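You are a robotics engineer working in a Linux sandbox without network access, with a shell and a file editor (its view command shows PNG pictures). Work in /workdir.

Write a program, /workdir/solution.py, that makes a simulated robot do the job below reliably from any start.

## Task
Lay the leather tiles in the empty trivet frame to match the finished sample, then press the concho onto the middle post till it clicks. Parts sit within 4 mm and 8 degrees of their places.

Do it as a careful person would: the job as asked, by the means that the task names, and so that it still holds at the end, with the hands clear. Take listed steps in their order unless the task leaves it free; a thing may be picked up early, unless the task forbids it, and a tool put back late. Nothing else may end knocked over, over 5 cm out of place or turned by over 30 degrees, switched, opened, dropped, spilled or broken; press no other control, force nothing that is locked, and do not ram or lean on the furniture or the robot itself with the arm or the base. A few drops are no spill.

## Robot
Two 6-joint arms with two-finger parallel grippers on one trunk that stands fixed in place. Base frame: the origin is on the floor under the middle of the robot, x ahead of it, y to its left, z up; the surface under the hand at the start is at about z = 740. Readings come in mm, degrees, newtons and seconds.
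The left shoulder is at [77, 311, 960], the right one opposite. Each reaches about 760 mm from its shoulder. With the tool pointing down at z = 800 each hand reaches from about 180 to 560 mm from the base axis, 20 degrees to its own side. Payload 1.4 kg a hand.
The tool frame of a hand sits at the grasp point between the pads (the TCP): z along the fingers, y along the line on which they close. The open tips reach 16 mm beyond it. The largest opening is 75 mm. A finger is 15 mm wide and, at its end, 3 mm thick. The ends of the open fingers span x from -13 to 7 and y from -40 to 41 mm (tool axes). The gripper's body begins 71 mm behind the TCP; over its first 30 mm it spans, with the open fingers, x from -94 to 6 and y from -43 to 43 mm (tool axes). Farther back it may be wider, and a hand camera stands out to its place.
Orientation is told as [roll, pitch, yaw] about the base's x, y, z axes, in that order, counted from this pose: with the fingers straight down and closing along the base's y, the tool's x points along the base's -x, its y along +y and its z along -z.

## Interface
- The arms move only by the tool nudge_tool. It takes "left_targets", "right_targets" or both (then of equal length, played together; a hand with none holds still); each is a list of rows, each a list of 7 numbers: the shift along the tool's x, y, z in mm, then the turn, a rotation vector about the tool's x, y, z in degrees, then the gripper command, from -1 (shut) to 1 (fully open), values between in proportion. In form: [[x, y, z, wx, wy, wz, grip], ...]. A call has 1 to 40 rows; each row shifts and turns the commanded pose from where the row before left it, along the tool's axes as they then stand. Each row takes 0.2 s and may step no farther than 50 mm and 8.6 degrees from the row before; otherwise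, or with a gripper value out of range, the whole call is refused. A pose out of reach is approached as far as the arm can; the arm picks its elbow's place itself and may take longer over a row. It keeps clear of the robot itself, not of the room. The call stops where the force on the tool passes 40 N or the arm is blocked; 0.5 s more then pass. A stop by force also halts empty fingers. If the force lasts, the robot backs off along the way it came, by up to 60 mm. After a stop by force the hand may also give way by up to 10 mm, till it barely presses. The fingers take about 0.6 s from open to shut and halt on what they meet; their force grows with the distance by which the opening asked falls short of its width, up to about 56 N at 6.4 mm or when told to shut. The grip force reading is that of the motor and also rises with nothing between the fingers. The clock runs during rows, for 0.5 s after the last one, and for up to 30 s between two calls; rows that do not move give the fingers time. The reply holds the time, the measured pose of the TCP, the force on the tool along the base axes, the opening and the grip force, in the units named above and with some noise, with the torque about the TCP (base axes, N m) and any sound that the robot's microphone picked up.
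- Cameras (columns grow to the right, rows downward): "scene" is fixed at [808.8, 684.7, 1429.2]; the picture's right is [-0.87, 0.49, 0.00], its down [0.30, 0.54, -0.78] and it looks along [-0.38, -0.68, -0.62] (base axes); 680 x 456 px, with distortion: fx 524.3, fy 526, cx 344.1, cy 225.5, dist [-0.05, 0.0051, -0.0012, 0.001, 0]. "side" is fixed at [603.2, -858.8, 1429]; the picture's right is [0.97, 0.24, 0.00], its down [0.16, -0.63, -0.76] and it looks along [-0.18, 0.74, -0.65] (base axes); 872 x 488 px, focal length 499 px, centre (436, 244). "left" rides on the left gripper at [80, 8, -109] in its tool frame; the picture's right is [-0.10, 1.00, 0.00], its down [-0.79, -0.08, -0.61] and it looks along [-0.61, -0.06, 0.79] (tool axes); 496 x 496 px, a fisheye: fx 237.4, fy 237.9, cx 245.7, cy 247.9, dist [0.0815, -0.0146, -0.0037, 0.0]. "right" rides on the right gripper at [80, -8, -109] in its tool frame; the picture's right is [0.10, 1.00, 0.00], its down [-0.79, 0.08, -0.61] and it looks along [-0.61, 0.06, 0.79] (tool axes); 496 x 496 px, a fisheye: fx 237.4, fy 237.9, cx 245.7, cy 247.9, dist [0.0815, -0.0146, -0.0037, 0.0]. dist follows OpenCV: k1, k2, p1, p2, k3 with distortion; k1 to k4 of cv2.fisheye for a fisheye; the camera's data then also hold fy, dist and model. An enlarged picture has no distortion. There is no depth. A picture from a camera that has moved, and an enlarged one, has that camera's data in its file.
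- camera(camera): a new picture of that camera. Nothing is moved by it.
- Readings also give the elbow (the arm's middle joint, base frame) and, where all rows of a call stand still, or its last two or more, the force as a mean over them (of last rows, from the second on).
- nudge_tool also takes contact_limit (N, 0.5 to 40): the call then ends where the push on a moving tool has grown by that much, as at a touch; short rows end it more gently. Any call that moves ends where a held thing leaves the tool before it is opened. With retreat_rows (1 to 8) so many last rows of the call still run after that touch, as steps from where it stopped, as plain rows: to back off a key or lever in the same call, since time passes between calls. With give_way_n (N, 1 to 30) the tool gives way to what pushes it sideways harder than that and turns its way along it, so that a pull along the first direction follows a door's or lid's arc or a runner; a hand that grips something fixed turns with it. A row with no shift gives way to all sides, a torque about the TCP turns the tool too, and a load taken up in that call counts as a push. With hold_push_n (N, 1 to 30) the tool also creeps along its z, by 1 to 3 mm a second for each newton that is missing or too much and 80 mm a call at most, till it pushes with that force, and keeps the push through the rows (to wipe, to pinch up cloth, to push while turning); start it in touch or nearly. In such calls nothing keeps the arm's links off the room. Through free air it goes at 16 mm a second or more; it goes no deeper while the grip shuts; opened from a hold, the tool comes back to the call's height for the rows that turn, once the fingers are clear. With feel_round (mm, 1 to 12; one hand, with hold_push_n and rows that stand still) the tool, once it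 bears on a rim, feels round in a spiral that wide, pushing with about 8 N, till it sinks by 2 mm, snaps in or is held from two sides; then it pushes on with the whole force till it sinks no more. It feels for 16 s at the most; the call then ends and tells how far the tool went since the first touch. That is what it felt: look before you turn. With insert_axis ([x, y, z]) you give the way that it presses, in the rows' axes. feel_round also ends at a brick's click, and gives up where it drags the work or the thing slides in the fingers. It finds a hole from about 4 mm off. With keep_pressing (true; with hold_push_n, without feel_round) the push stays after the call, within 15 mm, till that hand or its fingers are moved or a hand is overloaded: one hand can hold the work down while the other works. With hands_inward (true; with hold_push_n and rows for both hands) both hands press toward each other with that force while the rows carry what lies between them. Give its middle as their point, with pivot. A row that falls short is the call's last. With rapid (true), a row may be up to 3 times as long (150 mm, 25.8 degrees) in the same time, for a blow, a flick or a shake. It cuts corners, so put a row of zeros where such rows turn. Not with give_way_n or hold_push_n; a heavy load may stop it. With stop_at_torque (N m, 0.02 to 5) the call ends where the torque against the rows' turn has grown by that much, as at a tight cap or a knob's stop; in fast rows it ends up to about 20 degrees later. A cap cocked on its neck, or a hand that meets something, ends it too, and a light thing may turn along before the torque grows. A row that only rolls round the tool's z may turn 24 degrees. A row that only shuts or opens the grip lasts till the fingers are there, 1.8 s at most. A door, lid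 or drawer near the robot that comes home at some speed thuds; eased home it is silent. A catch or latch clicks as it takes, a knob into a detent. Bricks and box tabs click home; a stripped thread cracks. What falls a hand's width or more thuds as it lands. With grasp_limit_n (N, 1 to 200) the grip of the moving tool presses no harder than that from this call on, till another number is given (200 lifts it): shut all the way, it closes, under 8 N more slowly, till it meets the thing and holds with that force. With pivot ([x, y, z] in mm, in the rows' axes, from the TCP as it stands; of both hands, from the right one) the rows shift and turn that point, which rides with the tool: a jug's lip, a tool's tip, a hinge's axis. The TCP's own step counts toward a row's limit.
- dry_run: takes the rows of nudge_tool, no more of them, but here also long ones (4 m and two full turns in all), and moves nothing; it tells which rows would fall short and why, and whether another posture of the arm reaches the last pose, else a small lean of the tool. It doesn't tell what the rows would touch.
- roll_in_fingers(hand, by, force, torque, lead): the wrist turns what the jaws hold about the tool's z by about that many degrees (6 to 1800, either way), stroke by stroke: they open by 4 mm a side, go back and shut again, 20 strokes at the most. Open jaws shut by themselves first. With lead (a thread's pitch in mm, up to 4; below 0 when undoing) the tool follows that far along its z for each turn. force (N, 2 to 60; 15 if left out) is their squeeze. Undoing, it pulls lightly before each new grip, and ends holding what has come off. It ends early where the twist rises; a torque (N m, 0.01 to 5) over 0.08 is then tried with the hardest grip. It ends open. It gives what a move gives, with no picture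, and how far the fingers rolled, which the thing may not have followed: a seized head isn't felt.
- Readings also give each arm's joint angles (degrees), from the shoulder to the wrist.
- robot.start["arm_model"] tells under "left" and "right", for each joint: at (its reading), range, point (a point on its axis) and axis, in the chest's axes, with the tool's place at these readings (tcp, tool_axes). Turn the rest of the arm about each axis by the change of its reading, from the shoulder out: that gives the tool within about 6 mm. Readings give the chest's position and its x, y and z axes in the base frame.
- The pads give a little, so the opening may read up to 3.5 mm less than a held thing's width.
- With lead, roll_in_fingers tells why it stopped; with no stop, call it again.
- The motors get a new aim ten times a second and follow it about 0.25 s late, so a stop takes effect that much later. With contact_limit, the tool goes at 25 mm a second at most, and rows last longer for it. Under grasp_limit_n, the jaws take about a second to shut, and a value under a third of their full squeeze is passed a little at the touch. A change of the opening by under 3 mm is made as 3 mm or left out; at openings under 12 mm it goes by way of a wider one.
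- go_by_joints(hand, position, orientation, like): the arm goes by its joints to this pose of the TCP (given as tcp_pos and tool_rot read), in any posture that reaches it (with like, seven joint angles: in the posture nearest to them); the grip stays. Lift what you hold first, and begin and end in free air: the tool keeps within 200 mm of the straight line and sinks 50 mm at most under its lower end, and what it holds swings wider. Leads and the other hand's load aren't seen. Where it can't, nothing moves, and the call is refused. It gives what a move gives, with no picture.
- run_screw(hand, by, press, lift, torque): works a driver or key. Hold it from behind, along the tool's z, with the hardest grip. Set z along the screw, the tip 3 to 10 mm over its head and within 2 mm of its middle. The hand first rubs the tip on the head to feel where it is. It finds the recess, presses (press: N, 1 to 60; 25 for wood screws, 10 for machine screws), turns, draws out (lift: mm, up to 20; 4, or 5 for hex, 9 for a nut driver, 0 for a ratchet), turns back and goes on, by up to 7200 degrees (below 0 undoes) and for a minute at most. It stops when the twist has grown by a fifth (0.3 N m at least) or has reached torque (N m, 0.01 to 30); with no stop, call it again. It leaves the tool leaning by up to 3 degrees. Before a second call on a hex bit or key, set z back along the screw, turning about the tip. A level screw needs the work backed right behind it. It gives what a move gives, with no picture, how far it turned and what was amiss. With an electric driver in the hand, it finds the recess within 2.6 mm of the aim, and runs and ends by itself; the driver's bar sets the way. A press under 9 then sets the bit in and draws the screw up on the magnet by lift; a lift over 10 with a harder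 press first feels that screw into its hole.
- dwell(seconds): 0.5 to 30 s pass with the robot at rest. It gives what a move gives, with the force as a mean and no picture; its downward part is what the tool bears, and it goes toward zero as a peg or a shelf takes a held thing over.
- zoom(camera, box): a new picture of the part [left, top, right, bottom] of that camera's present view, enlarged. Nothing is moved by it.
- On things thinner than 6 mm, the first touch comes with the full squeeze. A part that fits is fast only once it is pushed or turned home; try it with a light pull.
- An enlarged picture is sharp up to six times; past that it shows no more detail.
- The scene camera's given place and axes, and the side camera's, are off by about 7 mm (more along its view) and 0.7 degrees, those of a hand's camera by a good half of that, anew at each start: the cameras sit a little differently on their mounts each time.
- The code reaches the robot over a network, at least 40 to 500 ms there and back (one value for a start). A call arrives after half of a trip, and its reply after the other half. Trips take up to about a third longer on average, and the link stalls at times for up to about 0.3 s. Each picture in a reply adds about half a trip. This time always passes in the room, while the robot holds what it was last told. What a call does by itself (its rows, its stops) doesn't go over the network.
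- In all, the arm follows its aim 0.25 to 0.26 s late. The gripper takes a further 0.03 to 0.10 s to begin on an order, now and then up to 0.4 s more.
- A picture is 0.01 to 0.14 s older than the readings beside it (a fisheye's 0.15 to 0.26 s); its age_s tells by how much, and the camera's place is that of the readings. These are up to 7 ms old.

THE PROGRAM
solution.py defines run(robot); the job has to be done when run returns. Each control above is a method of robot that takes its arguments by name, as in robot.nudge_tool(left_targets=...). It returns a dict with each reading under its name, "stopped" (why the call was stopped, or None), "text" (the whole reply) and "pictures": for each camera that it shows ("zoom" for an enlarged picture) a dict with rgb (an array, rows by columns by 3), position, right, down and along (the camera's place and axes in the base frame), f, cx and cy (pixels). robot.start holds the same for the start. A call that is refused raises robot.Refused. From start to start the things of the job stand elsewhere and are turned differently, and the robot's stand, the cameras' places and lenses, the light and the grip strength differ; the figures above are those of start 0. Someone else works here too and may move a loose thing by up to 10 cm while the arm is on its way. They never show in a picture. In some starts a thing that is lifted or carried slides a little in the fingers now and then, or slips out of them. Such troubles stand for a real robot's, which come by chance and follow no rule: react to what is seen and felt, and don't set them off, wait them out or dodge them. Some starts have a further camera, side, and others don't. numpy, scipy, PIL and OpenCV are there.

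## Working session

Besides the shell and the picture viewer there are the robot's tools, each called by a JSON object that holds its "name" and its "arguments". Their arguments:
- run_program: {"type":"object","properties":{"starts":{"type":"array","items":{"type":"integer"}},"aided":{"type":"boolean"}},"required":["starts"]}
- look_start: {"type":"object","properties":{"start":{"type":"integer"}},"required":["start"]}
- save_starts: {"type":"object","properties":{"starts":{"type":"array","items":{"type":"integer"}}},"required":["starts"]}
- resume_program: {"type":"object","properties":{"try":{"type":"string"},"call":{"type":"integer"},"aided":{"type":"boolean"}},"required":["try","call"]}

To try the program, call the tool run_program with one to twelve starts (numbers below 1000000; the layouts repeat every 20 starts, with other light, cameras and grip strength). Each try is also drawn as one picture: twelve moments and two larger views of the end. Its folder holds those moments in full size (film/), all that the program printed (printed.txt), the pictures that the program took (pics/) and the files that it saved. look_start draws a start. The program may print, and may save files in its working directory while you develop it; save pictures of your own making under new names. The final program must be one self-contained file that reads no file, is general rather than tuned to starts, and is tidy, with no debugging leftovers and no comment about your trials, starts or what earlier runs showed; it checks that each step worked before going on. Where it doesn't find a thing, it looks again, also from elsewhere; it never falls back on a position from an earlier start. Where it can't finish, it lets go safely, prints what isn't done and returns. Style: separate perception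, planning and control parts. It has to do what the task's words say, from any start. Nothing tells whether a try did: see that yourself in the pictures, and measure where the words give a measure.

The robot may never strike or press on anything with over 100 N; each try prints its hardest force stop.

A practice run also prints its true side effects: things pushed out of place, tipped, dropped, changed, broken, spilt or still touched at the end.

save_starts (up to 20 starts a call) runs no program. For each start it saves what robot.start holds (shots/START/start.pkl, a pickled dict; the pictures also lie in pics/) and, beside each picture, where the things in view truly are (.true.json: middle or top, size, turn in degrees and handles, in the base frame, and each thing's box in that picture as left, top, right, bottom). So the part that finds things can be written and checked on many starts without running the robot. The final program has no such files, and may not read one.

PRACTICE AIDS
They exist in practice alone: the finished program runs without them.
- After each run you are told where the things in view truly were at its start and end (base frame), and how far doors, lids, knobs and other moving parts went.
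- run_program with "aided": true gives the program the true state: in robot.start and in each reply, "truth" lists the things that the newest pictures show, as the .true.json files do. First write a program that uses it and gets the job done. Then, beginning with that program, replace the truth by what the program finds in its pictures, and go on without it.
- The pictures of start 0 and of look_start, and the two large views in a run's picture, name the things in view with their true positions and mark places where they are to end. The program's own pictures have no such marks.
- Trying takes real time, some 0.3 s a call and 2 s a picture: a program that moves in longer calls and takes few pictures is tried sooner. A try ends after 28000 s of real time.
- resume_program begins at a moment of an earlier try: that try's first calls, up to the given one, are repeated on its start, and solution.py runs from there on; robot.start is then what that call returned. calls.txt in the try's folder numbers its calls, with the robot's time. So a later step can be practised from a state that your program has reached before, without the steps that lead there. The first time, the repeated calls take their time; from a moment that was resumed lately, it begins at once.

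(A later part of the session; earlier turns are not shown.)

```bash
cd /workdir; cat src/40_planning.py
```

```text
# ======================================================================================
# Planning
# ======================================================================================

HOVER = 25.0                # a pose is looked at and approached from this far above it
PINCH = 4.1                 # the fingertips take a part this far below its top
SPARE_OPENING = 14.0        # the fingers come down this much wider than what they take
RELEASE_OPENING = 6.0       # and let go by opening this much
ENTRY_GAP = 2.6             # a tile comes down this far from its neighbours, then slides home
PITCHES = (-30, -22, -15, 0, 10, 20, 30, 38)
LEAST_SLACK = 7.0
VIEW_DISTANCE = 290.0
ROBOT = [(pose(turn([0, 90, 0]), (167, 0, 830)), square(1) * [34, 500], 0),     # its plate
         (shift(60, 300), 48 * WAYS, 1000), (shift(60, -300), 48 * WAYS, 1000)]  # the arms' feet
CROSSING = 230.0            # no hand goes farther than this onto the other one's side


def is_near(part, place, distance, angle):
    miss = between(place.pose, part.pose_near(place.pose))
    return part.is_like(place) and np.hypot(*miss[:2]) < distance and abs(miss[5]) < angle


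@dataclass(eq=False)
class Frame:
    pose: np.ndarray


class Bench:
    """What is known of the things on the table."""

    def __init__(self):
        self.loose = []         # tiles that are still to be laid, in the base frame
        self.slots = pattern()
        self.laid = {}          # for each filled slot its tile, in the frame's axes
        self.frame = self.sample = None
        self.concho = None      # where it lies, in the base frame
        self.seat = Part(CONCHO, shift(z=CONCHO_SEAT))
        self.spots = []         # places on the board that a tile was taken from

    def open_slots(self):
        return [slot for slot in self.slots if slot not in self.laid]

    def is_on_sample(self, place):
        return (self.sample is not None
                and np.abs((inverse(self.sample) @ place)[:2, 3]).max() < FIELD + 10)

    def is_on_frame(self, place, margin=0.0):
        return (self.frame is not None
                and np.abs((inverse(self.frame.pose) @ place)[:2, 3]).max() < RIM_OUTER + margin)

    def is_laid(self, tile):
        """Whether a tile, given in the base frame, is one of those known to lie in the frame."""
        return any(laid.is_like(tile) and apart(self.frame.pose @ laid.pose, tile.pose) < 9
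                   and tile.pose[2, 3] < self.frame.pose[2, 3] + 7 for laid in self.laid.values())

    def slot_of(self, tile):
        """The slot that a tile, given in the frame's axes, lies flat in, if any."""
        if abs(tile.pose[2, 3]) > 2.0 or tilt_of(tile.pose) > 3.5:
            return None
        return next((slot for slot in self.slots if is_near(tile, slot, 5.0, 8.0)), None)

    def lacking(self):
        """Whether some open slots have no known tile."""
        slots = self.open_slots()
        return any(sum(map(slot.is_like, self.loose)) < sum(map(slot.is_like, slots))
                   for slot in slots)

    def obstacles(self, without=None, margin=0.0):
        blocks = list(ROBOT)
        tiles = [tile for tile in self.loose if tile is not without]
        if self.frame is not None:
            tiles += [tile.placed(self.frame.pose @ tile.pose) for tile in self.laid.values()]
            bar = square(1) * [(RIM_OUTER - RIM_INNER) / 2, RIM_OUTER]
            middle = shift((RIM_OUTER + RIM_INNER) / 2)
            blocks += [(self.frame.pose @ upright(0, 0, 0, yaw) @ middle, bar, RIM_TOP)
                       for yaw in range(0, 360, 90)]
            blocks.append((self.frame.pose, POST_RADIUS * WAYS, POST_TOP))
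        if self.sample is not None:
            blocks += [(self.sample, square(SAMPLE_HALF_WIDTH), 0), (self.sample, 15 * WAYS, 15)]
        if self.concho not in (None, without):
            blocks.append((self.concho.pose, (CONCHO_RADIUS + 4) * WAYS, 4))
        return Obstacles(blocks + [(tile.pose, tile.shape.border, 0) for tile in tiles], margin)


class Obstacles:
    """Convex prisms, each given by a pose, an outline and the height of its top."""

    def __init__(self, blocks, margin):
        self.planes = np.array([
            np.vstack([np.column_stack([at_height(WAYS), -(WAYS @ outline.T).max(1) - margin]),
                       [0, 0, 1, -top]]) @ inverse(place) for place, outline, top in blocks])

    def gap(self, points):
        return (self.planes[..., :3] @ points.T + self.planes[..., 3:]).max(1).min()


@functools.lru_cache(maxsize=None)
def hand_points(opening):
    """Points of the fingers, the gripper's body and the camera, in the tool's axes."""
    fingers = [(x, side * (opening / 2 + thickness), TIP - height)
               for height in (0, 3, 7, 12, 20, 40) for side in (-1, 1)
               for thickness in (0, 3 + height / 4)
               for x in np.linspace(-min(7.5 + height / 3, 13), 7.5, 3)]
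    body = itertools.product((-94, -50, 6), (-43, 0, 43), (-71, -85))
    camera = itertools.product((70, 100), (-25, 0, 25), [-95])
    return np.array([*fingers, *body, *camera], float)


def underside(tile):
    return carry(tile.pose, at_height(np.vstack([tile.shape.border, [0, 0]]), -tile.shape.thickness))


@dataclass(eq=False)
class Grip:
    """The tool's pose in the axes of what it takes, the width that it takes, and its risk."""
    pose: np.ndarray
    width: float
    cost: float


@functools.lru_cache(maxsize=None)
def grips_for(shape, cramped=False):
    """Pinches across a part's middle; the tool leans about the closing line to reach farther.

    For a part in a cramped place there are also shallow pinches and ones beside the middle.
    """
    closings = {DIAMOND: (67.5, 112.5), TRIANGLE: (0, 180)}.get(shape, (90,))
    asides = {DIAMOND: (0, -7, 7), SQUARE: (0, -12, 12)}.get(shape, (0,)) if cramped else (0,)
    pinches = (PINCH, 3.0, 2.0) if cramped else (PINCH,)
    grips = []
    for closing, pitch, aside, pinch in itertools.product(closings, PITCHES, asides, pinches):
        line, across = headings([closing, closing + 90])
        extent = shape.border @ line
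        middle = line * (extent.max() + extent.min()) / 2 + aside * across
        depth = pinch - 3 * abs(np.sin(np.radians(pitch)))
        tips = pose(leaning(closing - 90, pitch), (*middle, -depth))
        grips.append(Grip(tips @ shift(z=-TIP), round(np.ptp(extent), 1),
                          (pitch / 8) ** 2 + abs(aside) + 12 * (PINCH - pinch)))
    return grips


def strain(arm, tool):
    """Grows as a pose of the tool, or the hovering pose above it, nears the arm's limits."""
    slack = min(arm.slack(tool), arm.slack(shift(z=HOVER) @ tool))
    crossing = -tool[1, 3] * np.sign(arm.ideal.base[1])
    return 40 / slack if slack > LEAST_SLACK and crossing < CROSSING else np.inf


def sight_lines(arm, tool, points):
    """Points on the way from the camera to some points."""
    camera = (tool @ arm.mount)[:3, 3]
    return np.vstack(np.linspace(points, camera, 12)[2:-1])


def grasp_cost(arm, tool, opening, points, obstacles):
    """The cost of a grasp: it has to be in reach and clear, with some points in the camera's view."""
    cost = strain(arm, tool)
    if cost == np.inf or obstacles.gap(sight_lines(arm, tool, points)) < -9:
        return np.inf
    hand = carry(tool, hand_points(opening))
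    gap = obstacles.gap(np.vstack([hand, hand + [0, 0, HOVER]]))
    return cost + 20 / gap if gap > 1 else np.inf


def pick_cost(arm, tile, grip, obstacles):
    """The cost of taking a tile with a grip, and which of its alike poses to take it by."""
    corners = carry(tile.pose, at_height(tile.shape.loop))
    return min(((grasp_cost(arm, place @ grip.pose, grip.width + SPARE_OPENING, corners, obstacles),
                 place) for place in tile.symmetries()), key=lambda option: option[0])


def put_cost(arm, target, hold, opening, obstacles):
    """The cost of bringing a held tile to a target, and which of its alike poses to aim at."""
    options = [(np.inf, target.pose)]
    for place in target.symmetries():
        tool = place @ inverse(hold)
        cost = strain(arm, tool)
        if cost < np.inf and obstacles.gap(carry(shift(z=8) @ tool, hand_points(opening))) > 0:
            touching = obstacles.gap(carry(tool, hand_points(opening + RELEASE_OPENING))) < 2
            options.append((cost + 4 * touching, place))
    return min(options, key=lambda option: option[0])


@dataclass
class Move:
    """A part to take, by which arm and grip, and the slot or the spot on the board to put it in."""
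    cost: float
    arm: TrueArm = None
    part: Part = None
    place: np.ndarray = None
    grip: Grip = None
    slot: Part = None
    spot: Part = None


def cheapest(moves):
    return min(moves, key=lambda move: move.cost, default=Move(np.inf))


class Planner:
    """Chooses the next move for the bench as it stands, shunning grips that have failed."""

    def __init__(self, arms, bench, failures):
        self.arms, self.bench, self.failures = arms, bench, failures
        self.obstacles = functools.lru_cache(maxsize=None)(bench.obstacles)
        self.picks = functools.lru_cache(maxsize=None)(self.picks)
        self.slot_cost = functools.lru_cache(maxsize=None)(self.slot_cost)

    def picks(self, part, origin):
        """The ways to take a part that is, or was before, the origin, the best first."""
        grips = grips_for(part.shape, self.bench.is_on_frame(part.pose, 30))
        moves = []
        for arm, grip in itertools.product(self.arms, grips):
            cost, place = pick_cost(arm, part, grip, self.obstacles(origin))
            cost += grip.cost + 6 * self.failures[arm, grip]
            moves.append(Move(cost, arm, part, place, grip))
        return sorted((move for move in moves if move.cost < np.inf), key=lambda move: move.cost)

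    def slot_cost(self, arm, slot, grip, without):
        target = slot.placed(self.bench.frame.pose @ slot.pose)
        return put_cost(arm, target, inverse(grip.pose), grip.width, self.obstacles(without))[0]

    def direct(self, part, slot, origin=None):
        origin = origin or part
        without = origin if self.bench.is_on_frame(origin.pose, 30) else None
        return cheapest(
            replace(move, slot=slot, cost=move.cost + self.slot_cost(move.arm, slot, move.grip, without))
            for move in self.picks(part, origin)[:24])

    def free_spots(self, part, origin=None):
        """The part laid on the board in all ways that keep it well clear of other things."""
        spots = [part.placed(upright(*spot[:2, 3], BOARD + part.shape.thickness, yaw))
                 for spot in self.bench.spots for yaw in range(0, part.shape.symmetry, 30)]
        return [spot for spot in spots if self.obstacles(origin).gap(underside(spot)) > 12]

    def relay(self, part, slot):
        """The move to a spot on the board from which a part can go on to its slot."""
        moves = []
        for spot in self.free_spots(part, part) if self.picks(part, part) else ():
            onward = min(self.direct(spot, slot, part).cost, 200 + abs(spot.pose[1, 3]))
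            for move in self.picks(part, part)[:8]:
                cost = put_cost(move.arm, spot, inverse(move.grip.pose), move.grip.width,
                                self.obstacles(part))[0]
                moves.append(replace(move, spot=spot, cost=move.cost + cost + onward))
        return cheapest(moves)

    def spot_for(self, arm, held, width):
        """The best spot on the board to get rid of a held part, or None."""
        spots = self.free_spots(held)
        costs = [put_cost(arm, spot, held.pose, width, self.obstacles(None))[0]
                 + apart(spot.pose, self.bench.frame.pose) / 30 for spot in spots]
        return spots[np.argmin(costs)] if min(costs, default=np.inf) < np.inf else None

    def tile_move(self):
        """Strays on the frame go first, then the star, round it, and then the tiles about it."""
        tiles, slots = self.bench.loose, self.bench.open_slots()
        strays = [self.bench.is_on_frame(tile.pose, 20) for tile in tiles]
        moves = [[self.direct(tile, slot) if tile.is_like(slot) else None for slot in slots]
                 for tile in tiles]
        costs = np.full((len(tiles), len(slots)), 1e4)
        for row, column in np.ndindex(costs.shape):
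            if moves[row][column]:
                way = apart(tiles[row].pose, self.bench.frame.pose @ slots[column].pose)
                costs[row, column] = min(moves[row][column].cost, 500) + strays[row] * way / 4
        pairs = [(not strays[row], slots[column].shape is not DIAMOND,
                  moves[row][column].cost == np.inf, column, row)
                 for row, column in zip(*linear_sum_assignment(costs)) if moves[row][column]]
        star_open = any(slot.shape is DIAMOND for slot in slots)
        for _, outer, indirect, column, row in sorted(pairs):
            if outer and star_open and not strays[row]:
                break
            aside = indirect or outer and star_open
            move = self.relay(tiles[row], slots[column]) if aside else moves[row][column]
            if move.cost < np.inf:
                return move
        return Move(np.inf)

    def concho_move(self):
        move = self.direct(self.bench.concho, self.bench.seat)
        return move if move.cost < np.inf else self.relay(self.bench.concho, self.bench.seat)


def entry_for(target, neighbours):
    """The pose nearest to a target at which a tile passes its neighbours and the post freely."""
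    steps = np.arange(-12, 12.1, 0.25)
    offsets = np.array(list(itertools.product(steps, steps)))
    own = (carry(target.pose, at_height(target.shape.border))[:, :2] @ WAYS.T).max(0)
    outlines = [POST_RADIUS * WAYS] + [carry(tile.pose, at_height(tile.shape.border))[:, :2]
                                       for tile in neighbours]
    gaps = np.min([((outline @ WAYS.T).min(0) - own - offsets @ WAYS.T).max(1)
                   for outline in outlines], axis=0)
    cost = np.hypot(*offsets.T) + 10 * np.maximum(ENTRY_GAP - gaps, 0)
    return shift(*offsets[cost.argmin()]) @ target.pose


def release_height(tool, opening, obstacles):
    """How far above a pose the tool has to stay so that its opening fingers touch nothing."""
    points = np.vstack([hand_points(opening), hand_points(opening + RELEASE_OPENING)])
    for rise in np.arange(0, 9, 0.25):
        if obstacles.gap(carry(shift(z=rise) @ tool, points)) > 0.8:
            break
    return rise


def viewpoint(arm, point, obstacles, distance=VIEW_DISTANCE, swing=0.0):
    """The most upright pose of the tool from which its camera sees a point clear of the fingers."""
    x, y = np.asarray(point[:2]) - arm.ideal.base
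    for pitch in (0, 8, 16, 24, 32, 40, 48):
        for side in (0, -40, 40):
            rotation = leaning(np.degrees(np.arctan2(y, x)) + swing + side, pitch)
            sight = arm.mount[:3, 3] + distance * turn([0, -8, 0])[:, 2]
            tool = pose(rotation, point - rotation @ sight)
            if arm.slack(tool) > 5 and obstacles.gap(carry(tool, hand_points(FULL_OPENING))) > 15:
                return tool
    return None


def line(start, goal, step):
    """Poses on the straight way from one pose to another, at most a step apart."""
    way = between(start, goal)
    count = int(max(np.linalg.norm(way[:3]) / step, np.linalg.norm(way[3:]) / 5)) + 1
    return [start @ motion(way * part) for part in np.arange(1, count + 1) / count]


def arc(arm, start, goal):
    """Poses on the way on which all joints turn evenly."""
    first, last = arm.joints_for(start), arm.joints_for(goal)
    count = int(max(np.abs(last - first).max() / 4, apart(start, goal) / 25)) + 1
    return [arm.tool(joints) for joints in np.linspace(first, last, count + 1)[1:]]


def raised(arm, tool, height):
    """A pose lifted by some height, and drawn toward the arm's base as far as its reach needs."""
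    inward = arm.ideal.base - tool[:2, 3]
    for back in range(0, 101, 5):
        lifted = shift(*inward * back / np.linalg.norm(inward), height) @ tool
        if arm.slack(lifted) > 3:
            return lifted
    return tool


def route(arm, start, goal, points, obstacles):
    """The lowest way from one pose to another on which the points stay well above all things."""
    best = (-np.inf, None)
    for level in (25, 40, 60, 90, 130, 180):
        ends = [raised(arm, end, max(LOOSE_TOP + level - carry(end, points)[:, 2].min(), 0))
                for end in (start, goal)]
        across = arc(arm, *ends)
        swept = np.vstack([carry(tool, points) for tool in across])
        gap = min(obstacles.gap(swept), swept[:, 2].min() - LOOSE_TOP)
        if gap > best[0]:
            best = (gap, line(start, ends[0], 12) + across + line(ends[1], goal, 10))
        if gap > 14:
            break
    return best[1]
```

```bash
cd /workdir; sed -n 1,360p src/50_control.py
```

```text
# ======================================================================================
# Control
# ======================================================================================

TILE_GRIP, CONCHO_GRIP = 20.0, 200.0     # limits of the squeeze, in newtons
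HARDEST_PRESS = 27.0
MOST_ROWS = 40


class Setback(Exception):
    """A step didn't work out, and has to be planned anew."""


class Hand:
    """Moves one arm to poses of its true tool, and takes pictures with its camera."""

    def __init__(self, robot, side):
        self.robot, self.side = robot, side
        self.arm = TrueArm(robot.start, side)
        self.lens = Picture(robot.start['pictures'][side], None)
        self.outward = 1 if side == 'left' else -1
        self.opening = FULL_OPENING
        self.lag = np.zeros(6)      # by this much the command has to lead the reading
        self.parked = False
        self.held = None            # the part in the fingers, in the tool's axes
        self.take_in(robot.start)
        self.aim = self.read

    def take_in(self, reply):
        self.reply, self.read = reply, read_pose(reply, self.side)
        self.joints = self.arm.ideal.solve(self.read)
        if self.joints is None:
            self.joints = np.array(reply[self.side + '_joint angles'])[JOINTS]

    @property
    def tool(self):
        return self.arm.tool(self.joints)

    @property
    def width(self):
        return self.reply[self.side + '_gripper_width']

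    @property
    def upward_force(self):
        return self.reply[self.side + '_contact_force'][2]

    def aim_for(self, tool):
        joints = self.arm.joints_for(tool)
        if joints is None:
            raise Setback('a pose is out of reach')
        due = self.arm.ideal.forward(joints)
        return pose(turn(self.lag[3:]) @ due[:3, :3], due[:3, 3] + self.lag[:3])

    def send(self, aims, still, **options):
        """Commands poses as they are read, and then some rows at rest."""
        steps = []
        for start, goal in zip([self.aim, *aims], aims):
            way = between(start, goal)
            if np.linalg.norm(way[:3]) > 48 or np.linalg.norm(way[3:]) > 8.3:
                steps += line(start, goal, 40)
            else:
                steps.append(goal)
        steps += [steps[-1] if steps else self.aim] * still
        grip = 2 * self.opening / FULL_OPENING - 1
        self.parked = False
        for first in range(0, len(steps), MOST_ROWS):
            part = steps[first:first + MOST_ROWS]
            rows = [[*between(a, b).tolist(), grip] for a, b in zip([self.aim, *part], part)]
            self.take_in(self.robot.nudge_tool(**{self.side + '_targets': rows}, **options))
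            self.aim = part[-1]
            if self.reply['stopped']:
                self.aim = self.read
                raise Setback(f'the {self.side} hand stopped: {self.reply["stopped"]}')
            if any('out of reach' in key for key in self.reply):
                self.aim = self.read
                raise Setback(f'the {self.side} hand fell short')

    def follow(self, tools, trust):
        """Goes through poses; trust tells how far the lag that it ends with is to be believed."""
        self.send([self.aim_for(tool) for tool in tools], still=1)
        lag = np.concatenate([(self.aim - self.read)[:3, 3],
                              turn_of(self.aim[:3, :3] @ self.read[:3, :3].T)])
        self.lag += trust * (lag - self.lag)

    def move(self, goal, step=4.0, trust=0.6):
        self.follow(line(self.tool, goal, step), trust)

    def travel(self, goal, obstacles):
        if self.arm.slack(goal) < 0:
            raise Setback('a pose is out of reach')
        points = hand_points(self.opening)
        if self.held is not None:
            points = np.vstack([hand_points(round(self.width)), underside(self.held)])
        self.follow(route(self.arm, self.tool, goal, points, obstacles), 1.0)

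    def set_opening(self, opening, rows=2, squeeze=TILE_GRIP):
        self.opening = min(opening, FULL_OPENING)
        self.send([], rows, grasp_limit_n=squeeze)

    def push(self, distance):
        """Shifts the command straight down; on touching, the soft arm turns that into force."""
        self.send(line(self.aim, shift(z=-distance) @ self.aim, 1.5), still=1)

    def picture(self, reply):
        data, = reply['pictures'].values()
        return Picture(data, self.arm.camera(self.joints), self.joints)

    def look_about(self):
        return self.picture(self.robot.camera(camera=self.side))

    def look_at(self, point, radius):
        """An enlarged picture of what lies within some radius of a point."""
        local = carry(inverse(self.arm.camera(self.joints)), point)
        half = np.clip(self.lens.focal[0] * np.arctan(radius / np.linalg.norm(local)), 41, 150)
        middle = np.clip(self.lens.pixels(local), self.lens.centre - 215 + half,
                         self.lens.centre + 215 - half)
        return self.zoom(middle, half)

    def zoom(self, middle, half):
        box = [round(value) + sign * round(half) for sign in (-1, 1) for value in middle]
        return self.picture(self.robot.zoom(camera=self.side, box=box))

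    def look_at_fingertips(self):
        tips = [[0, side * FULL_OPENING / 2, TIP / 2] for side in (-1, 1)]
        return [self.zoom(middle, 41)
                for middle in self.lens.pixels(carry(inverse(self.arm.given_mount), tips))]


class Pair:
    """Moves both hands about, one at a time."""

    def __init__(self, robot, bench):
        self.hands = [Hand(robot, side) for side in ('left', 'right')]
        self.arms = [hand.arm for hand in self.hands]
        self.bench = bench

    def park(self, hand):
        if not hand.parked:
            hand.travel(pose(leaning(0, 0), (230, 500 * hand.outward, 1000)), self.bench.obstacles())
            hand.parked = True

    def bring(self, hand, goal):
        """Takes one hand to a pose, with the other one out of its way."""
        for other in self.hands:
            if other is not hand:
                self.park(other)
        hand.travel(goal, self.bench.obstacles())

    def view(self, point, hands=None, **options):
        """Brings a hand to where it sees a point. Returns that hand, or None."""
        for hand in hands or sorted(self.hands, key=lambda hand: hand.parked * 60
                                    - hand.outward * point[1]):
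            tool = viewpoint(hand.arm, point, self.bench.obstacles(), **options)
            if tool is not None:
                self.bring(hand, tool)
                if hand.opening < FULL_OPENING:
                    hand.set_opening(FULL_OPENING)
                return hand
        return None


class Scout:
    """Looks for things with the hands' cameras, and keeps the bench up to date."""

    def __init__(self, pair, bench):
        self.pair, self.bench = pair, bench
        self.sightings = []
        self.glints = []        # scores and places of what may be the concho
        self.surveys = 0

    def remember(self, hand, picture, thing, height):
        seen = inverse(picture.pose) @ thing.pose
        self.sightings.append(Sighting(hand.arm, picture.joints, seen, thing, height))

    def recalibrate(self):
        calibrate(self.pair.arms, self.sightings)
        for sighting in self.sightings:
            sighting.thing.pose = sighting.place()

    def find_fingertips(self, hand):
        """Measures where the camera sits on the hand, from the fingertips before several grounds."""
        pictures = []
        for x, y in ((300, 330), (380, 260), (460, 330), (380, 400), (330, 200), (450, 200)):
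            self.pair.view((x, y * hand.outward, LOOSE_TOP), [hand])
            pictures.append(hand.look_at_fingertips())
            rays = [find_fingertip(row, inward) for row, inward in zip(zip(*pictures), (1, -1))]
            if len(pictures) > 1 and all(ray is not None for ray in rays):
                hand.arm.set_tip_mount(mount_from_fingertips(hand.arm.given_mount, np.array(rays)))
                return
        raise Setback(f'the {hand.side} fingertips are not seen')

    # ---- loose tiles ----

    def note_tiles(self, hand, picture, tiles):
        """Enters the tiles of a picture in the list of loose ones. Returns their entries."""
        bench, noted = self.bench, []
        for tile in tiles:
            if bench.is_on_sample(tile.pose) or bench.is_laid(tile):
                continue
            for known in [known for known in bench.loose if known not in noted
                          and known.is_like(tile) and apart(known.pose, tile.pose) < 30]:
                place = tile.pose_near(known.pose)
                if abs(between(known.pose, place)[5]) < 10 and tile not in bench.loose:
                    known.pose, tile = place, known
                else:
                    bench.loose.remove(known)
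            if tile not in bench.loose:
                bench.loose.append(tile)
            level = tilt_of(tile.pose) < 5 and not bench.is_on_frame(tile.pose, 30)
            self.remember(hand, picture, tile, LOOSE_TOP if level and tile.quality > 0.75 else None)
            noted.append(tile)
        return noted

    def look_over(self, point, hands=None):
        """Notes what lies on a patch of the table."""
        hand = self.pair.view(point, hands)
        if hand is not None:
            picture = hand.look_at(point, 125)
            stitches = find_stitches(picture, shift(*point), 160)
            self.note_tiles(hand, picture, find_tiles(stitches, picture.pose, LOOSE_TOP))
            self.glints.append(spot_concho(picture, shift(*point[:2], CONCHO_TOP), 160))

    def survey(self):
        """Looks over the whole table afresh, patch by patch, each time from other places."""
        dx, dy = ((0, 0), (-60, 70), (50, -60))[self.surveys % 3]
        self.surveys += 1
        self.bench.loose = []
        for hand in self.pair.hands:
            for row, y in enumerate((510, 340, 170, 0)):
                for x in (270, 410, 550, 690)[::-1 if row % 2 else 1]:
                    self.look_over(np.array([x + dx, (y + dy) * hand.outward, LOOSE_TOP]), [hand])
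                self.recalibrate()

    def search_about(self, place, done):
        """Looks round a place where something was lost, until it has turned up."""
        for dx, dy in ((0, 0), (-80, 80), (80, 80), (80, -80), (-80, -80)):
            if not done():
                self.look_over(np.array([max(place[0, 3] + dx, 230), place[1, 3] + dy, LOOSE_TOP]))

    def see_again(self, hand, part, place):
        """Looks at a part that the hand is about to take. Returns its pose."""
        bench = self.bench
        if part.shape is CONCHO:
            bench.concho = None
            part.pose = self.see_concho(hand, place, 6).pose
            bench.concho = part
            return part.pose
        on_frame = bench.is_on_frame(place)
        picture = hand.look_at(place[:3, 3], 100 if on_frame else 75)
        stitches = find_stitches(picture, place, 130 if on_frame else 100)
        tiles = find_tiles(stitches, picture.pose, place[2, 3])
        if not any(tile.is_like(part) and apart(tile.pose, place) < 15 for tile in tiles):
            tiles += [fit for fit in [fit_tile(part.shape, place, picture.pose, stitches)[0]]
                      if fit.quality > 0.45]
        if part not in self.note_tiles(hand, picture, tiles) or apart(part.pose, place) > 15:
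            if part in bench.loose and apart(part.pose, place) < 15:
                bench.loose.remove(part)
            raise Setback(f'the {part.shape.name} has moved')
        if on_frame:
            self.see_frame(hand, picture, stitches, [])
        return part.pose_near(place)

    # ---- the frame and the sample ----

    def measure_frame(self, guess, doubts):
        """Looks at all of the frame from above. Returns the hand, the picture and its stitches."""
        bench = self.bench
        for swing in (0, 35, -35):
            hand = self.pair.view(guess[:3, 3], distance=260, swing=swing)
            if hand is None:
                continue
            picture = hand.look_at(guess[:3, 3], 135)
            stitches = find_stitches(picture, guess, RIM_OUTER + 45)
            place = guess
            for doubt in doubts:
                fit = fit_frame(picture, place, stitches, list(bench.laid.values()), bench.loose, doubt)
                place = fit.pose
            if np.sort(fit.sides)[1] > 20 and fit.sides.min() > 8:
                if bench.frame is None or apart(bench.frame.pose, place) > 8:
                    bench.frame = Frame(place)
                self.take_frame(hand, picture, fit)
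                return hand, picture, stitches
        return None

    def find_frame(self):
        """Spots the frame in a wide picture, and then measures it."""
        for x, y in ((330, 0), (300, 120), (300, -120), (450, 100), (450, -100)):
            hand = self.pair.view((x, y, LOOSE_TOP), distance=320)
            score, guess = spot_frame(hand.look_about()) if hand else (0, None)
            if score > 0.12:
                if self.bench.frame is not None:
                    change = yaw_of(inverse(guess) @ self.bench.frame.pose)
                    guess = guess @ upright(0, 0, 0, 90 * round(change / 90))
                view = self.measure_frame(guess, (7, 3))
                if view is not None:
                    return view
        raise Setback('the frame is not found')

    def take_frame(self, hand, picture, fit):
        self.bench.frame.pose = fit.pose
        for tile, place in zip(self.bench.laid.values(), fit.places):
            tile.pose = place
        self.remember(hand, picture, self.bench.frame, LOOSE_TOP + FRAME_RISE)

    def see_frame(self, hand, picture, stitches, others):
        """Measures the frame and the laid tiles anew, in a picture that shows a part of them."""
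        bench = self.bench
        others = others + [tile for tile in bench.loose if apart(tile.pose, bench.frame.pose) < 170]
        fit = fit_frame(picture, bench.frame.pose, stitches, list(bench.laid.values()), others)
        if min(fit.sides[::2].max(), fit.sides[1::2].max()) + fit.stitches / 5 < 20:
            raise Setback('the frame is not where it was')
        self.take_frame(hand, picture, fit)

    def inspect_frame(self):
        """Finds out which slots are properly filled, and which tiles lie astray on the frame."""
        bench = self.bench
        hand, picture, stitches = self.measure_frame(bench.frame.pose, (5, 3)) or self.find_frame()
        frame = bench.frame.pose
        tiles = [tile for tile in find_tiles(stitches, picture.pose, frame[2, 3])
                 if bench.is_on_frame(tile.pose, 30)]
        for slot in bench.slots:
            due = frame @ bench.laid.get(slot, slot).pose
            fit = fit_tile(slot.shape, due, picture.pose, stitches)[0]
            if fit.quality > 0.5 and not any(is_near(tile, fit, 12, 20) for tile in tiles):
                tiles.append(fit)
        laid, strays = {}, []
        for tile in tiles:
            local = tile.placed(inverse(frame) @ tile.pose)
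            slot = bench.slot_of(local)
            if slot is None:
                strays.append(tile)
            else:
                laid[slot] = local.placed(levelled(local.pose, 0))
        for slot, tile in bench.laid.items():
            over = [stray for stray in strays if apart(stray.pose, frame @ tile.pose) < 70]
            if over and not any(is_near(stray, tile.placed(frame @ tile.pose), 15, 25) for stray in over):
                laid.setdefault(slot, tile)
        bench.laid = laid
        bench.loose = [tile for tile in bench.loose if not bench.is_on_frame(tile.pose, 10)]
        self.note_tiles(hand, picture, strays)

    def find_sample(self):
        """Reads the star's colours from the sample, which stands raised and slanted."""
        bench = self.bench
        raised_tiles = sorted((tile for tile in bench.loose if tilt_of(tile.pose) > 7),
                              key=lambda tile: -tile.pose[2, 3])
        for tile in raised_tiles[:6]:
            group = [other for other in raised_tiles if apart(other.pose, tile.pose) < 160]
            point = np.mean([other.pose[:3, 3] for other in group], axis=0)
            hand = self.pair.view(point, distance=260)
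            if hand is None:
                continue
            picture = hand.look_at(point, 120)
            stitches = find_stitches(picture, pose(tile.pose[:3, :3], point), 150)
            seen = find_tiles(stitches, picture.pose, point[2])
            sample = read_sample(stitches, picture.pose, seen + group)
            if sample is not None:
                bench.sample, colours = sample
                for slot, colour in zip(bench.slots, colours):
```

```bash
cd /workdir; sed -n 361,710p src/50_control.py; cat dev/footer.py
```

```text
                    slot.colour = colour
                bench.loose = [tile for tile in bench.loose if not bench.is_on_sample(tile.pose)]
                return
        raise Setback('the sample is not found')

    # ---- the concho ----

    def see_concho(self, hand, guess, doubt):
        """Measures the concho near where it is thought to be."""
        concho = fit_concho(hand.look_at(guess[:3, 3], 30), guess, doubt)
        if concho.quality < 0.62:
            raise Setback('the concho is not where it was')
        return concho

    def find_concho(self):
        """Takes a close look at each glint, the clearest first. Returns whether it is found."""
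        bench = self.bench
        glints = [glint for glint in self.glints if glint[0] > 0.1 and apart(glint[1], bench.sample) > 130]
        self.glints = []
        for _, place in sorted(glints, key=lambda glint: -glint[0])[:5]:
            hand = self.pair.view(place[:3, 3], distance=220) if bench.concho is None else None
            if hand is None:
                continue
            if bench.is_on_frame(place):
                place = shift(z=bench.frame.pose[2, 3] + CONCHO_SEAT - place[2, 3]) @ place
            place = spot_concho(hand.look_at(place[:3, 3], 60), place, 60)[1]
            concho = fit_concho(hand.look_at(place[:3, 3], 30), place, 5)
            if concho.quality > 0.7 and not bench.is_on_sample(concho.pose):
                bench.concho = concho
        return bench.concho is not None

    # ---- what a hand holds ----

    def see_held(self, hand, picture):
        """Measures how a part sits in the fingers. Returns it in the base frame."""
        held = hand.held
        guess = hand.tool @ held.pose
        if held.shape is CONCHO:
            fits = [self.see_concho(hand, guess, 4)]
        else:
            stitches = find_stitches(picture, guess, 55)
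            fits = [fit_tile(held.shape, guess, picture.pose, stitches)[0]]
            if fits[0].quality < 0.6:
                fits += find_tiles(stitches, picture.pose, guess[2, 3])
        fits = [fit for fit in fits if fit.shape is held.shape and fit.quality > 0.4
                and np.linalg.norm((fit.pose - guess)[:3, 3]) < 12]
        if not fits or hand.width < 15:
            raise Setback(f'the {held.shape.name} is not seen in the fingers')
        held.pose = inverse(hand.tool) @ max(fits, key=lambda fit: fit.quality).pose_near(guess)
        return held.placed(hand.tool @ held.pose)

    def see_over_frame(self, hand):
        """Measures the frame and the held part from one pose. Returns the part's pose in the frame."""
        frame = self.bench.frame
        picture = hand.look_at(carry(hand.tool, [25, 0, TIP]), 100)
        part = self.see_held(hand, picture)
        self.see_frame(hand, picture, find_stitches(picture, frame.pose, RIM_OUTER + 10), [part])
        return inverse(frame.pose) @ part.pose

    def see_released(self, hand, part):
        """Measures a part that was let go near a pose in the frame. Returns it in the frame."""
        frame = self.bench.frame
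        guess = frame.pose @ part.pose
        picture = hand.look_at(guess[:3, 3], 100)
        stitches = find_stitches(picture, frame.pose, RIM_OUTER + 10)
        if part.shape is CONCHO:
            part = self.see_concho(hand, guess, 5)
        else:
            part = fit_tile(part.shape, guess, picture.pose, stitches)[0]
        if part.quality < 0.5:
            raise Setback(f'the {part.shape.name} is not where it was put')
        self.see_frame(hand, picture, stitches, [part])
        for tile in self.bench.laid.values():
            fit = fit_tile(tile.shape, frame.pose @ tile.pose, picture.pose, stitches)[0]
            if fit.quality > 0.75 and not self.bench.slot_of(fit.placed(inverse(frame.pose) @ fit.pose)):
                raise Setback(f'a {tile.shape.name} seems out of place')
        return part.placed(inverse(frame.pose) @ part.pose)


class Job:
    """Carries the job out, move by move, and puts right what goes wrong."""

    def __init__(self, robot):
        self.troubles = (Setback, robot.Refused)
        self.bench = Bench()
        self.pair = Pair(robot, self.bench)
        self.scout = Scout(self.pair, self.bench)
        self.failures = collections.Counter()
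        self.concho_home = False

    def planner(self):
        return Planner(self.pair.arms, self.bench, self.failures)

    # ---- taking and putting ----

    def take(self, hand, move):
        """Lowers the open fingers round a part, steering by sight, and pinches it."""
        bench, part, grip = self.bench, move.part, move.grip
        hand.opening = grip.width + SPARE_OPENING
        self.pair.bring(hand, shift(z=HOVER) @ move.place @ grip.pose)
        place = self.scout.see_again(hand, part, move.place)
        if bench.obstacles(part).gap(carry(place @ grip.pose, hand_points(hand.opening))) < 0:
            raise Setback('the fingers have no room')
        for height, tolerance in ((10, 2.0), (0, 1.2)):
            for _ in range(3):
                hand.move(shift(z=height) @ place @ grip.pose)
                place = self.scout.see_again(hand, part, place)
                miss = between(place, shift(z=-height) @ hand.tool @ inverse(grip.pose))
                if np.abs(miss[:2]).max() < 1.4 * tolerance and abs(miss[2]) < tolerance:
                    break
            if np.hypot(*miss[:2]) > 4 or abs(miss[2]) > tolerance + 0.8 or np.abs(miss[3:]).max() > 3:
                raise Setback(f'the fingers do not get to the {part.shape.name}')
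        if part.shape is CONCHO:
            bench.concho = None
        else:
            bench.loose.remove(part)
            if tilt_of(place) < 3 and not bench.is_on_frame(place, 45):
                bench.spots.append(place)
        hold = inverse(hand.tool) @ place
        hold[1, 3] = inverse(grip.pose)[1, 3]
        hand.held = part.placed(hold)
        hand.set_opening(0, rows=6)
        if not grip.width - 5 < hand.width < grip.width + 2:
            self.let_go(hand)
            raise Setback(f'the grip on the {part.shape.name} is wrong')
        if part.shape is CONCHO:
            hand.set_opening(0, rows=4, squeeze=CONCHO_GRIP)

    def let_go(self, hand):
        hand.held = None
        hand.set_opening(round(hand.width) + 1 + RELEASE_OPENING)
        hand.move(raised(hand.arm, hand.tool, HOVER), step=6)

    def aim_at(self, hand, target):
        """Of a target's alike poses, the one that the held part gets to best."""
        cost, place = put_cost(hand.arm, target, hand.held.pose, round(hand.width), self.bench.obstacles())
        if cost == np.inf:
            raise Setback(f'the place for the {target.shape.name} is out of reach')
        return place

    def steer(self, hand, goal, tolerance, tries=5, trust=0.6):
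        """Brings the held part to a pose in the frame. Returns what it still misses it by."""
        for _ in range(tries):
            hand.move(self.bench.frame.pose @ goal @ inverse(hand.held.pose), trust=trust)
            miss = between(goal, self.scout.see_over_frame(hand))
            if np.hypot(*miss[:2]) < tolerance and abs(miss[2]) < 1.2 and max(abs(miss[3:])) < 1.2:
                break
        return miss

    def set_down(self, hand, spot):
        """Lays the held part on the board."""
        place = self.aim_at(hand, spot)
        self.pair.bring(hand, shift(z=HOVER) @ place @ inverse(hand.held.pose))
        with contextlib.suppress(Setback):
            self.scout.see_held(hand, hand.look_at(carry(hand.tool, [0, 0, TIP]), 75))
        hand.move(shift(z=6) @ place @ inverse(hand.held.pose))
        hand.move(place @ inverse(hand.held.pose), step=2, trust=0)
        self.let_go(hand)
        self.scout.look_over(np.array([*place[:2, 3], LOOSE_TOP]), [hand])

    def put_aside(self, hand):
        """Frees a hand of whatever it may still hold."""
        if hand.held is None:
            return
        hand.send([], still=3)
        spot = self.planner().spot_for(hand.arm, hand.held, round(hand.width))
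        if hand.width > 10 and spot is not None:
            self.set_down(hand, spot)
        else:
            self.let_go(hand)

    # ---- the tiles ----

    def lay(self, hand, slot):
        """Lowers the held tile beside its place, slides it home over the rim and lets it sink."""
        bench, frame, held = self.bench, self.bench.frame, hand.held
        place = self.aim_at(hand, slot.placed(frame.pose @ slot.pose))
        target = slot.placed(inverse(frame.pose) @ place)
        entry = entry_for(target, bench.laid.values())
        self.pair.bring(hand, frame.pose @ shift(z=HOVER) @ entry @ inverse(held.pose))
        self.scout.see_over_frame(hand)
        entry = entry_for(target, bench.laid.values())
        rise = release_height(frame.pose @ target.pose @ inverse(held.pose), round(hand.width),
                              bench.obstacles(margin=1.5))
        sliding = shift(z=np.clip(rise + 1.5, TILE_THICKNESS + 0.65 * RIM_TOP, TILE_THICKNESS - 1.6))
        for tolerance in (1.3, 0.7, 0.4):
            self.steer(hand, shift(z=TILE_THICKNESS + 3) @ entry, tolerance)
            if self.steer(hand, sliding @ entry, 2.5, tries=2, trust=0.4)[2] < 1.2:
                break
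        else:
            raise Setback('the tile does not get between its neighbours')
        for _ in range(3):
            self.steer(hand, sliding @ target.pose, 0.8)
            miss = self.steer(hand, shift(z=rise) @ target.pose, 1.2, tries=1, trust=0)
            if np.hypot(*miss[:2]) < 1.6 and miss[2] < max(1.5, 6 - rise):
                break
        else:
            raise Setback('the tile does not sink into the frame')
        self.let_go(hand)
        tile = self.scout.see_released(hand, target)
        if bench.slot_of(tile) is not slot:
            raise Setback('the tile does not lie in its place')
        bench.laid[slot] = tile.placed(levelled(tile.pose, 0))

    def carry_out(self, move, put):
        """Makes a move. After a setback it frees the hand, and returns where that happened."""
        hand = self.pair.hands[self.pair.arms.index(move.arm)]
        try:
            self.take(hand, move)
            if move.slot is None:
                self.set_down(hand, move.spot)
            else:
                put(hand, move.slot)
        except self.troubles as trouble:
            print(f'{trouble}; trying again')
            self.failures[move.arm, move.grip] += 1
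            scene = hand.tool
            self.put_aside(hand)
            return scene
        return None

    def lay_next_tile(self):
        """Lays one more tile, or looks for what that needs. Returns whether all are laid."""
        bench, scout = self.bench, self.scout
        scout.recalibrate()
        move = self.planner().tile_move()
        if move.cost == np.inf:
            scout.survey()
            scout.inspect_frame()
            return not bench.open_slots()
        scene = self.carry_out(move, self.lay)
        if not bench.open_slots() or scene is not None and bench.is_on_frame(scene, 70):
            scout.inspect_frame()
        if scene is not None:
            scout.search_about(scene, lambda: not bench.lacking())
        return not bench.open_slots()

    # ---- the concho ----

    def thread_on(self, hand):
        """Lowers the held concho over the post until the post is well inside it."""
        frame, seat = self.bench.frame, self.bench.seat
        if apart(hand.tool @ hand.held.pose, frame.pose) > 3:
            place = self.aim_at(hand, seat.placed(frame.pose @ seat.pose))
            self.pair.bring(hand, shift(z=HOVER) @ place @ inverse(hand.held.pose))
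        place = self.scout.see_over_frame(hand)
        goal = upright(0, 0, 0, yaw_of(place))
        for _ in range(4):
            if place[2, 3] < CONCHO_CATCH + 2:
                return
            self.steer(hand, shift(z=POST_TOP + CONCHO_THICKNESS + 1.5) @ goal, 0.5)
            self.steer(hand, shift(z=POST_TOP + CONCHO_THICKNESS - 2) @ goal, 0.6, tries=3)
            miss = self.steer(hand, shift(z=CONCHO_CATCH) @ goal, 1.0, tries=1, trust=0)
            place = shift(z=CONCHO_CATCH) @ goal @ motion(miss)
        if place[2, 3] > CONCHO_CATCH + 2:
            raise Setback('the concho does not go onto the post')

    def press(self, hand, seat):
        """Presses the held concho onto the post, harder and harder, until it clicks."""
        self.thread_on(hand)
        hand.held = None        # from here on it stays on the post, whatever happens
        depth, clicked = 0.0, False
        while not clicked and depth < 40 and hand.upward_force < HARDEST_PRESS:
            hand.push(2.5)
            depth += 2.5
            clicked = any(sound in hand.reply.get('heard', '') for sound in ('snap', 'click'))
        hand.push(min(3 - depth, 0))
        self.let_go(hand)
        concho = self.scout.see_released(hand, seat)
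        self.bench.concho = concho.placed(self.bench.frame.pose @ concho.pose)
        highest = CONCHO_CATCH + 0.5 if clicked else CONCHO_SEAT + 0.3
        if np.hypot(*concho.pose[:2, 3]) > 2 or concho.pose[2, 3] > highest:
            raise Setback('the concho has not clicked home')
        self.concho_home = True

    def try_concho(self):
        """Has one go at the concho. Returns whether it is home."""
        bench, scout = self.bench, self.scout
        if bench.concho is None and not scout.find_concho():
            scout.survey()
            return False
        move = self.planner().concho_move()
        if move.cost == np.inf:
            bench.concho = None
            raise Setback('the concho cannot be taken')
        scout.glints = []
        scene = self.carry_out(move, self.press)
        if scene is not None:
            scout.search_about(scene, scout.find_concho)
        return self.concho_home

    # ---- the whole job ----

    def get_bearings(self):
        """Finds the hands' fingertips and all the things of the job."""
        scout = self.scout
        for hand in self.pair.hands:
            if hand.arm.tip_mount is hand.arm.given_mount:
                scout.find_fingertips(hand)
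        scout.survey()
        scout.find_frame()
        scout.find_sample()
        scout.recalibrate()
        scout.find_concho()
        return True

    def persist(self, step, times):
        """Repeats a step until it tells that it is done."""
        for _ in range(times):
            try:
                for hand in self.pair.hands:
                    self.put_aside(hand)
                if step():
                    return True
            except self.troubles as trouble:
                print(f'{trouble}; trying again')
            if self.scout.surveys > 8:
                break
        return False

    def withdraw(self):
        for hand in self.pair.hands:
            self.pair.park(hand)
        return True

    def undone(self):
        bench = self.bench
        amiss = [slot for slot in bench.slots
                 if slot not in bench.laid or not is_near(bench.laid[slot], slot, 4.0, 8.0)]
        return ([f'a {slot.shape.name} is not in its place' for slot in amiss]
                + ['the concho is not pressed on'] * (not self.concho_home))

    def run(self):
        try:
            if self.persist(self.get_bearings, 3) and self.persist(self.lay_next_tile, 50):
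                self.persist(self.try_concho, 8)
                self.persist(lambda: self.scout.inspect_frame() or True, 2)
        finally:
            self.persist(self.withdraw, 4)
            print('Not done: ' + '; '.join(self.undone()) if self.undone() else 'Done.')


def run(robot):
    Job(robot).run()


# ---- development only ----
import sys as _sys; _sys.path.insert(0, '/workdir/dev')
import devhooks as _dh
_MAX = 12
run = _dh.wrap(globals())
```

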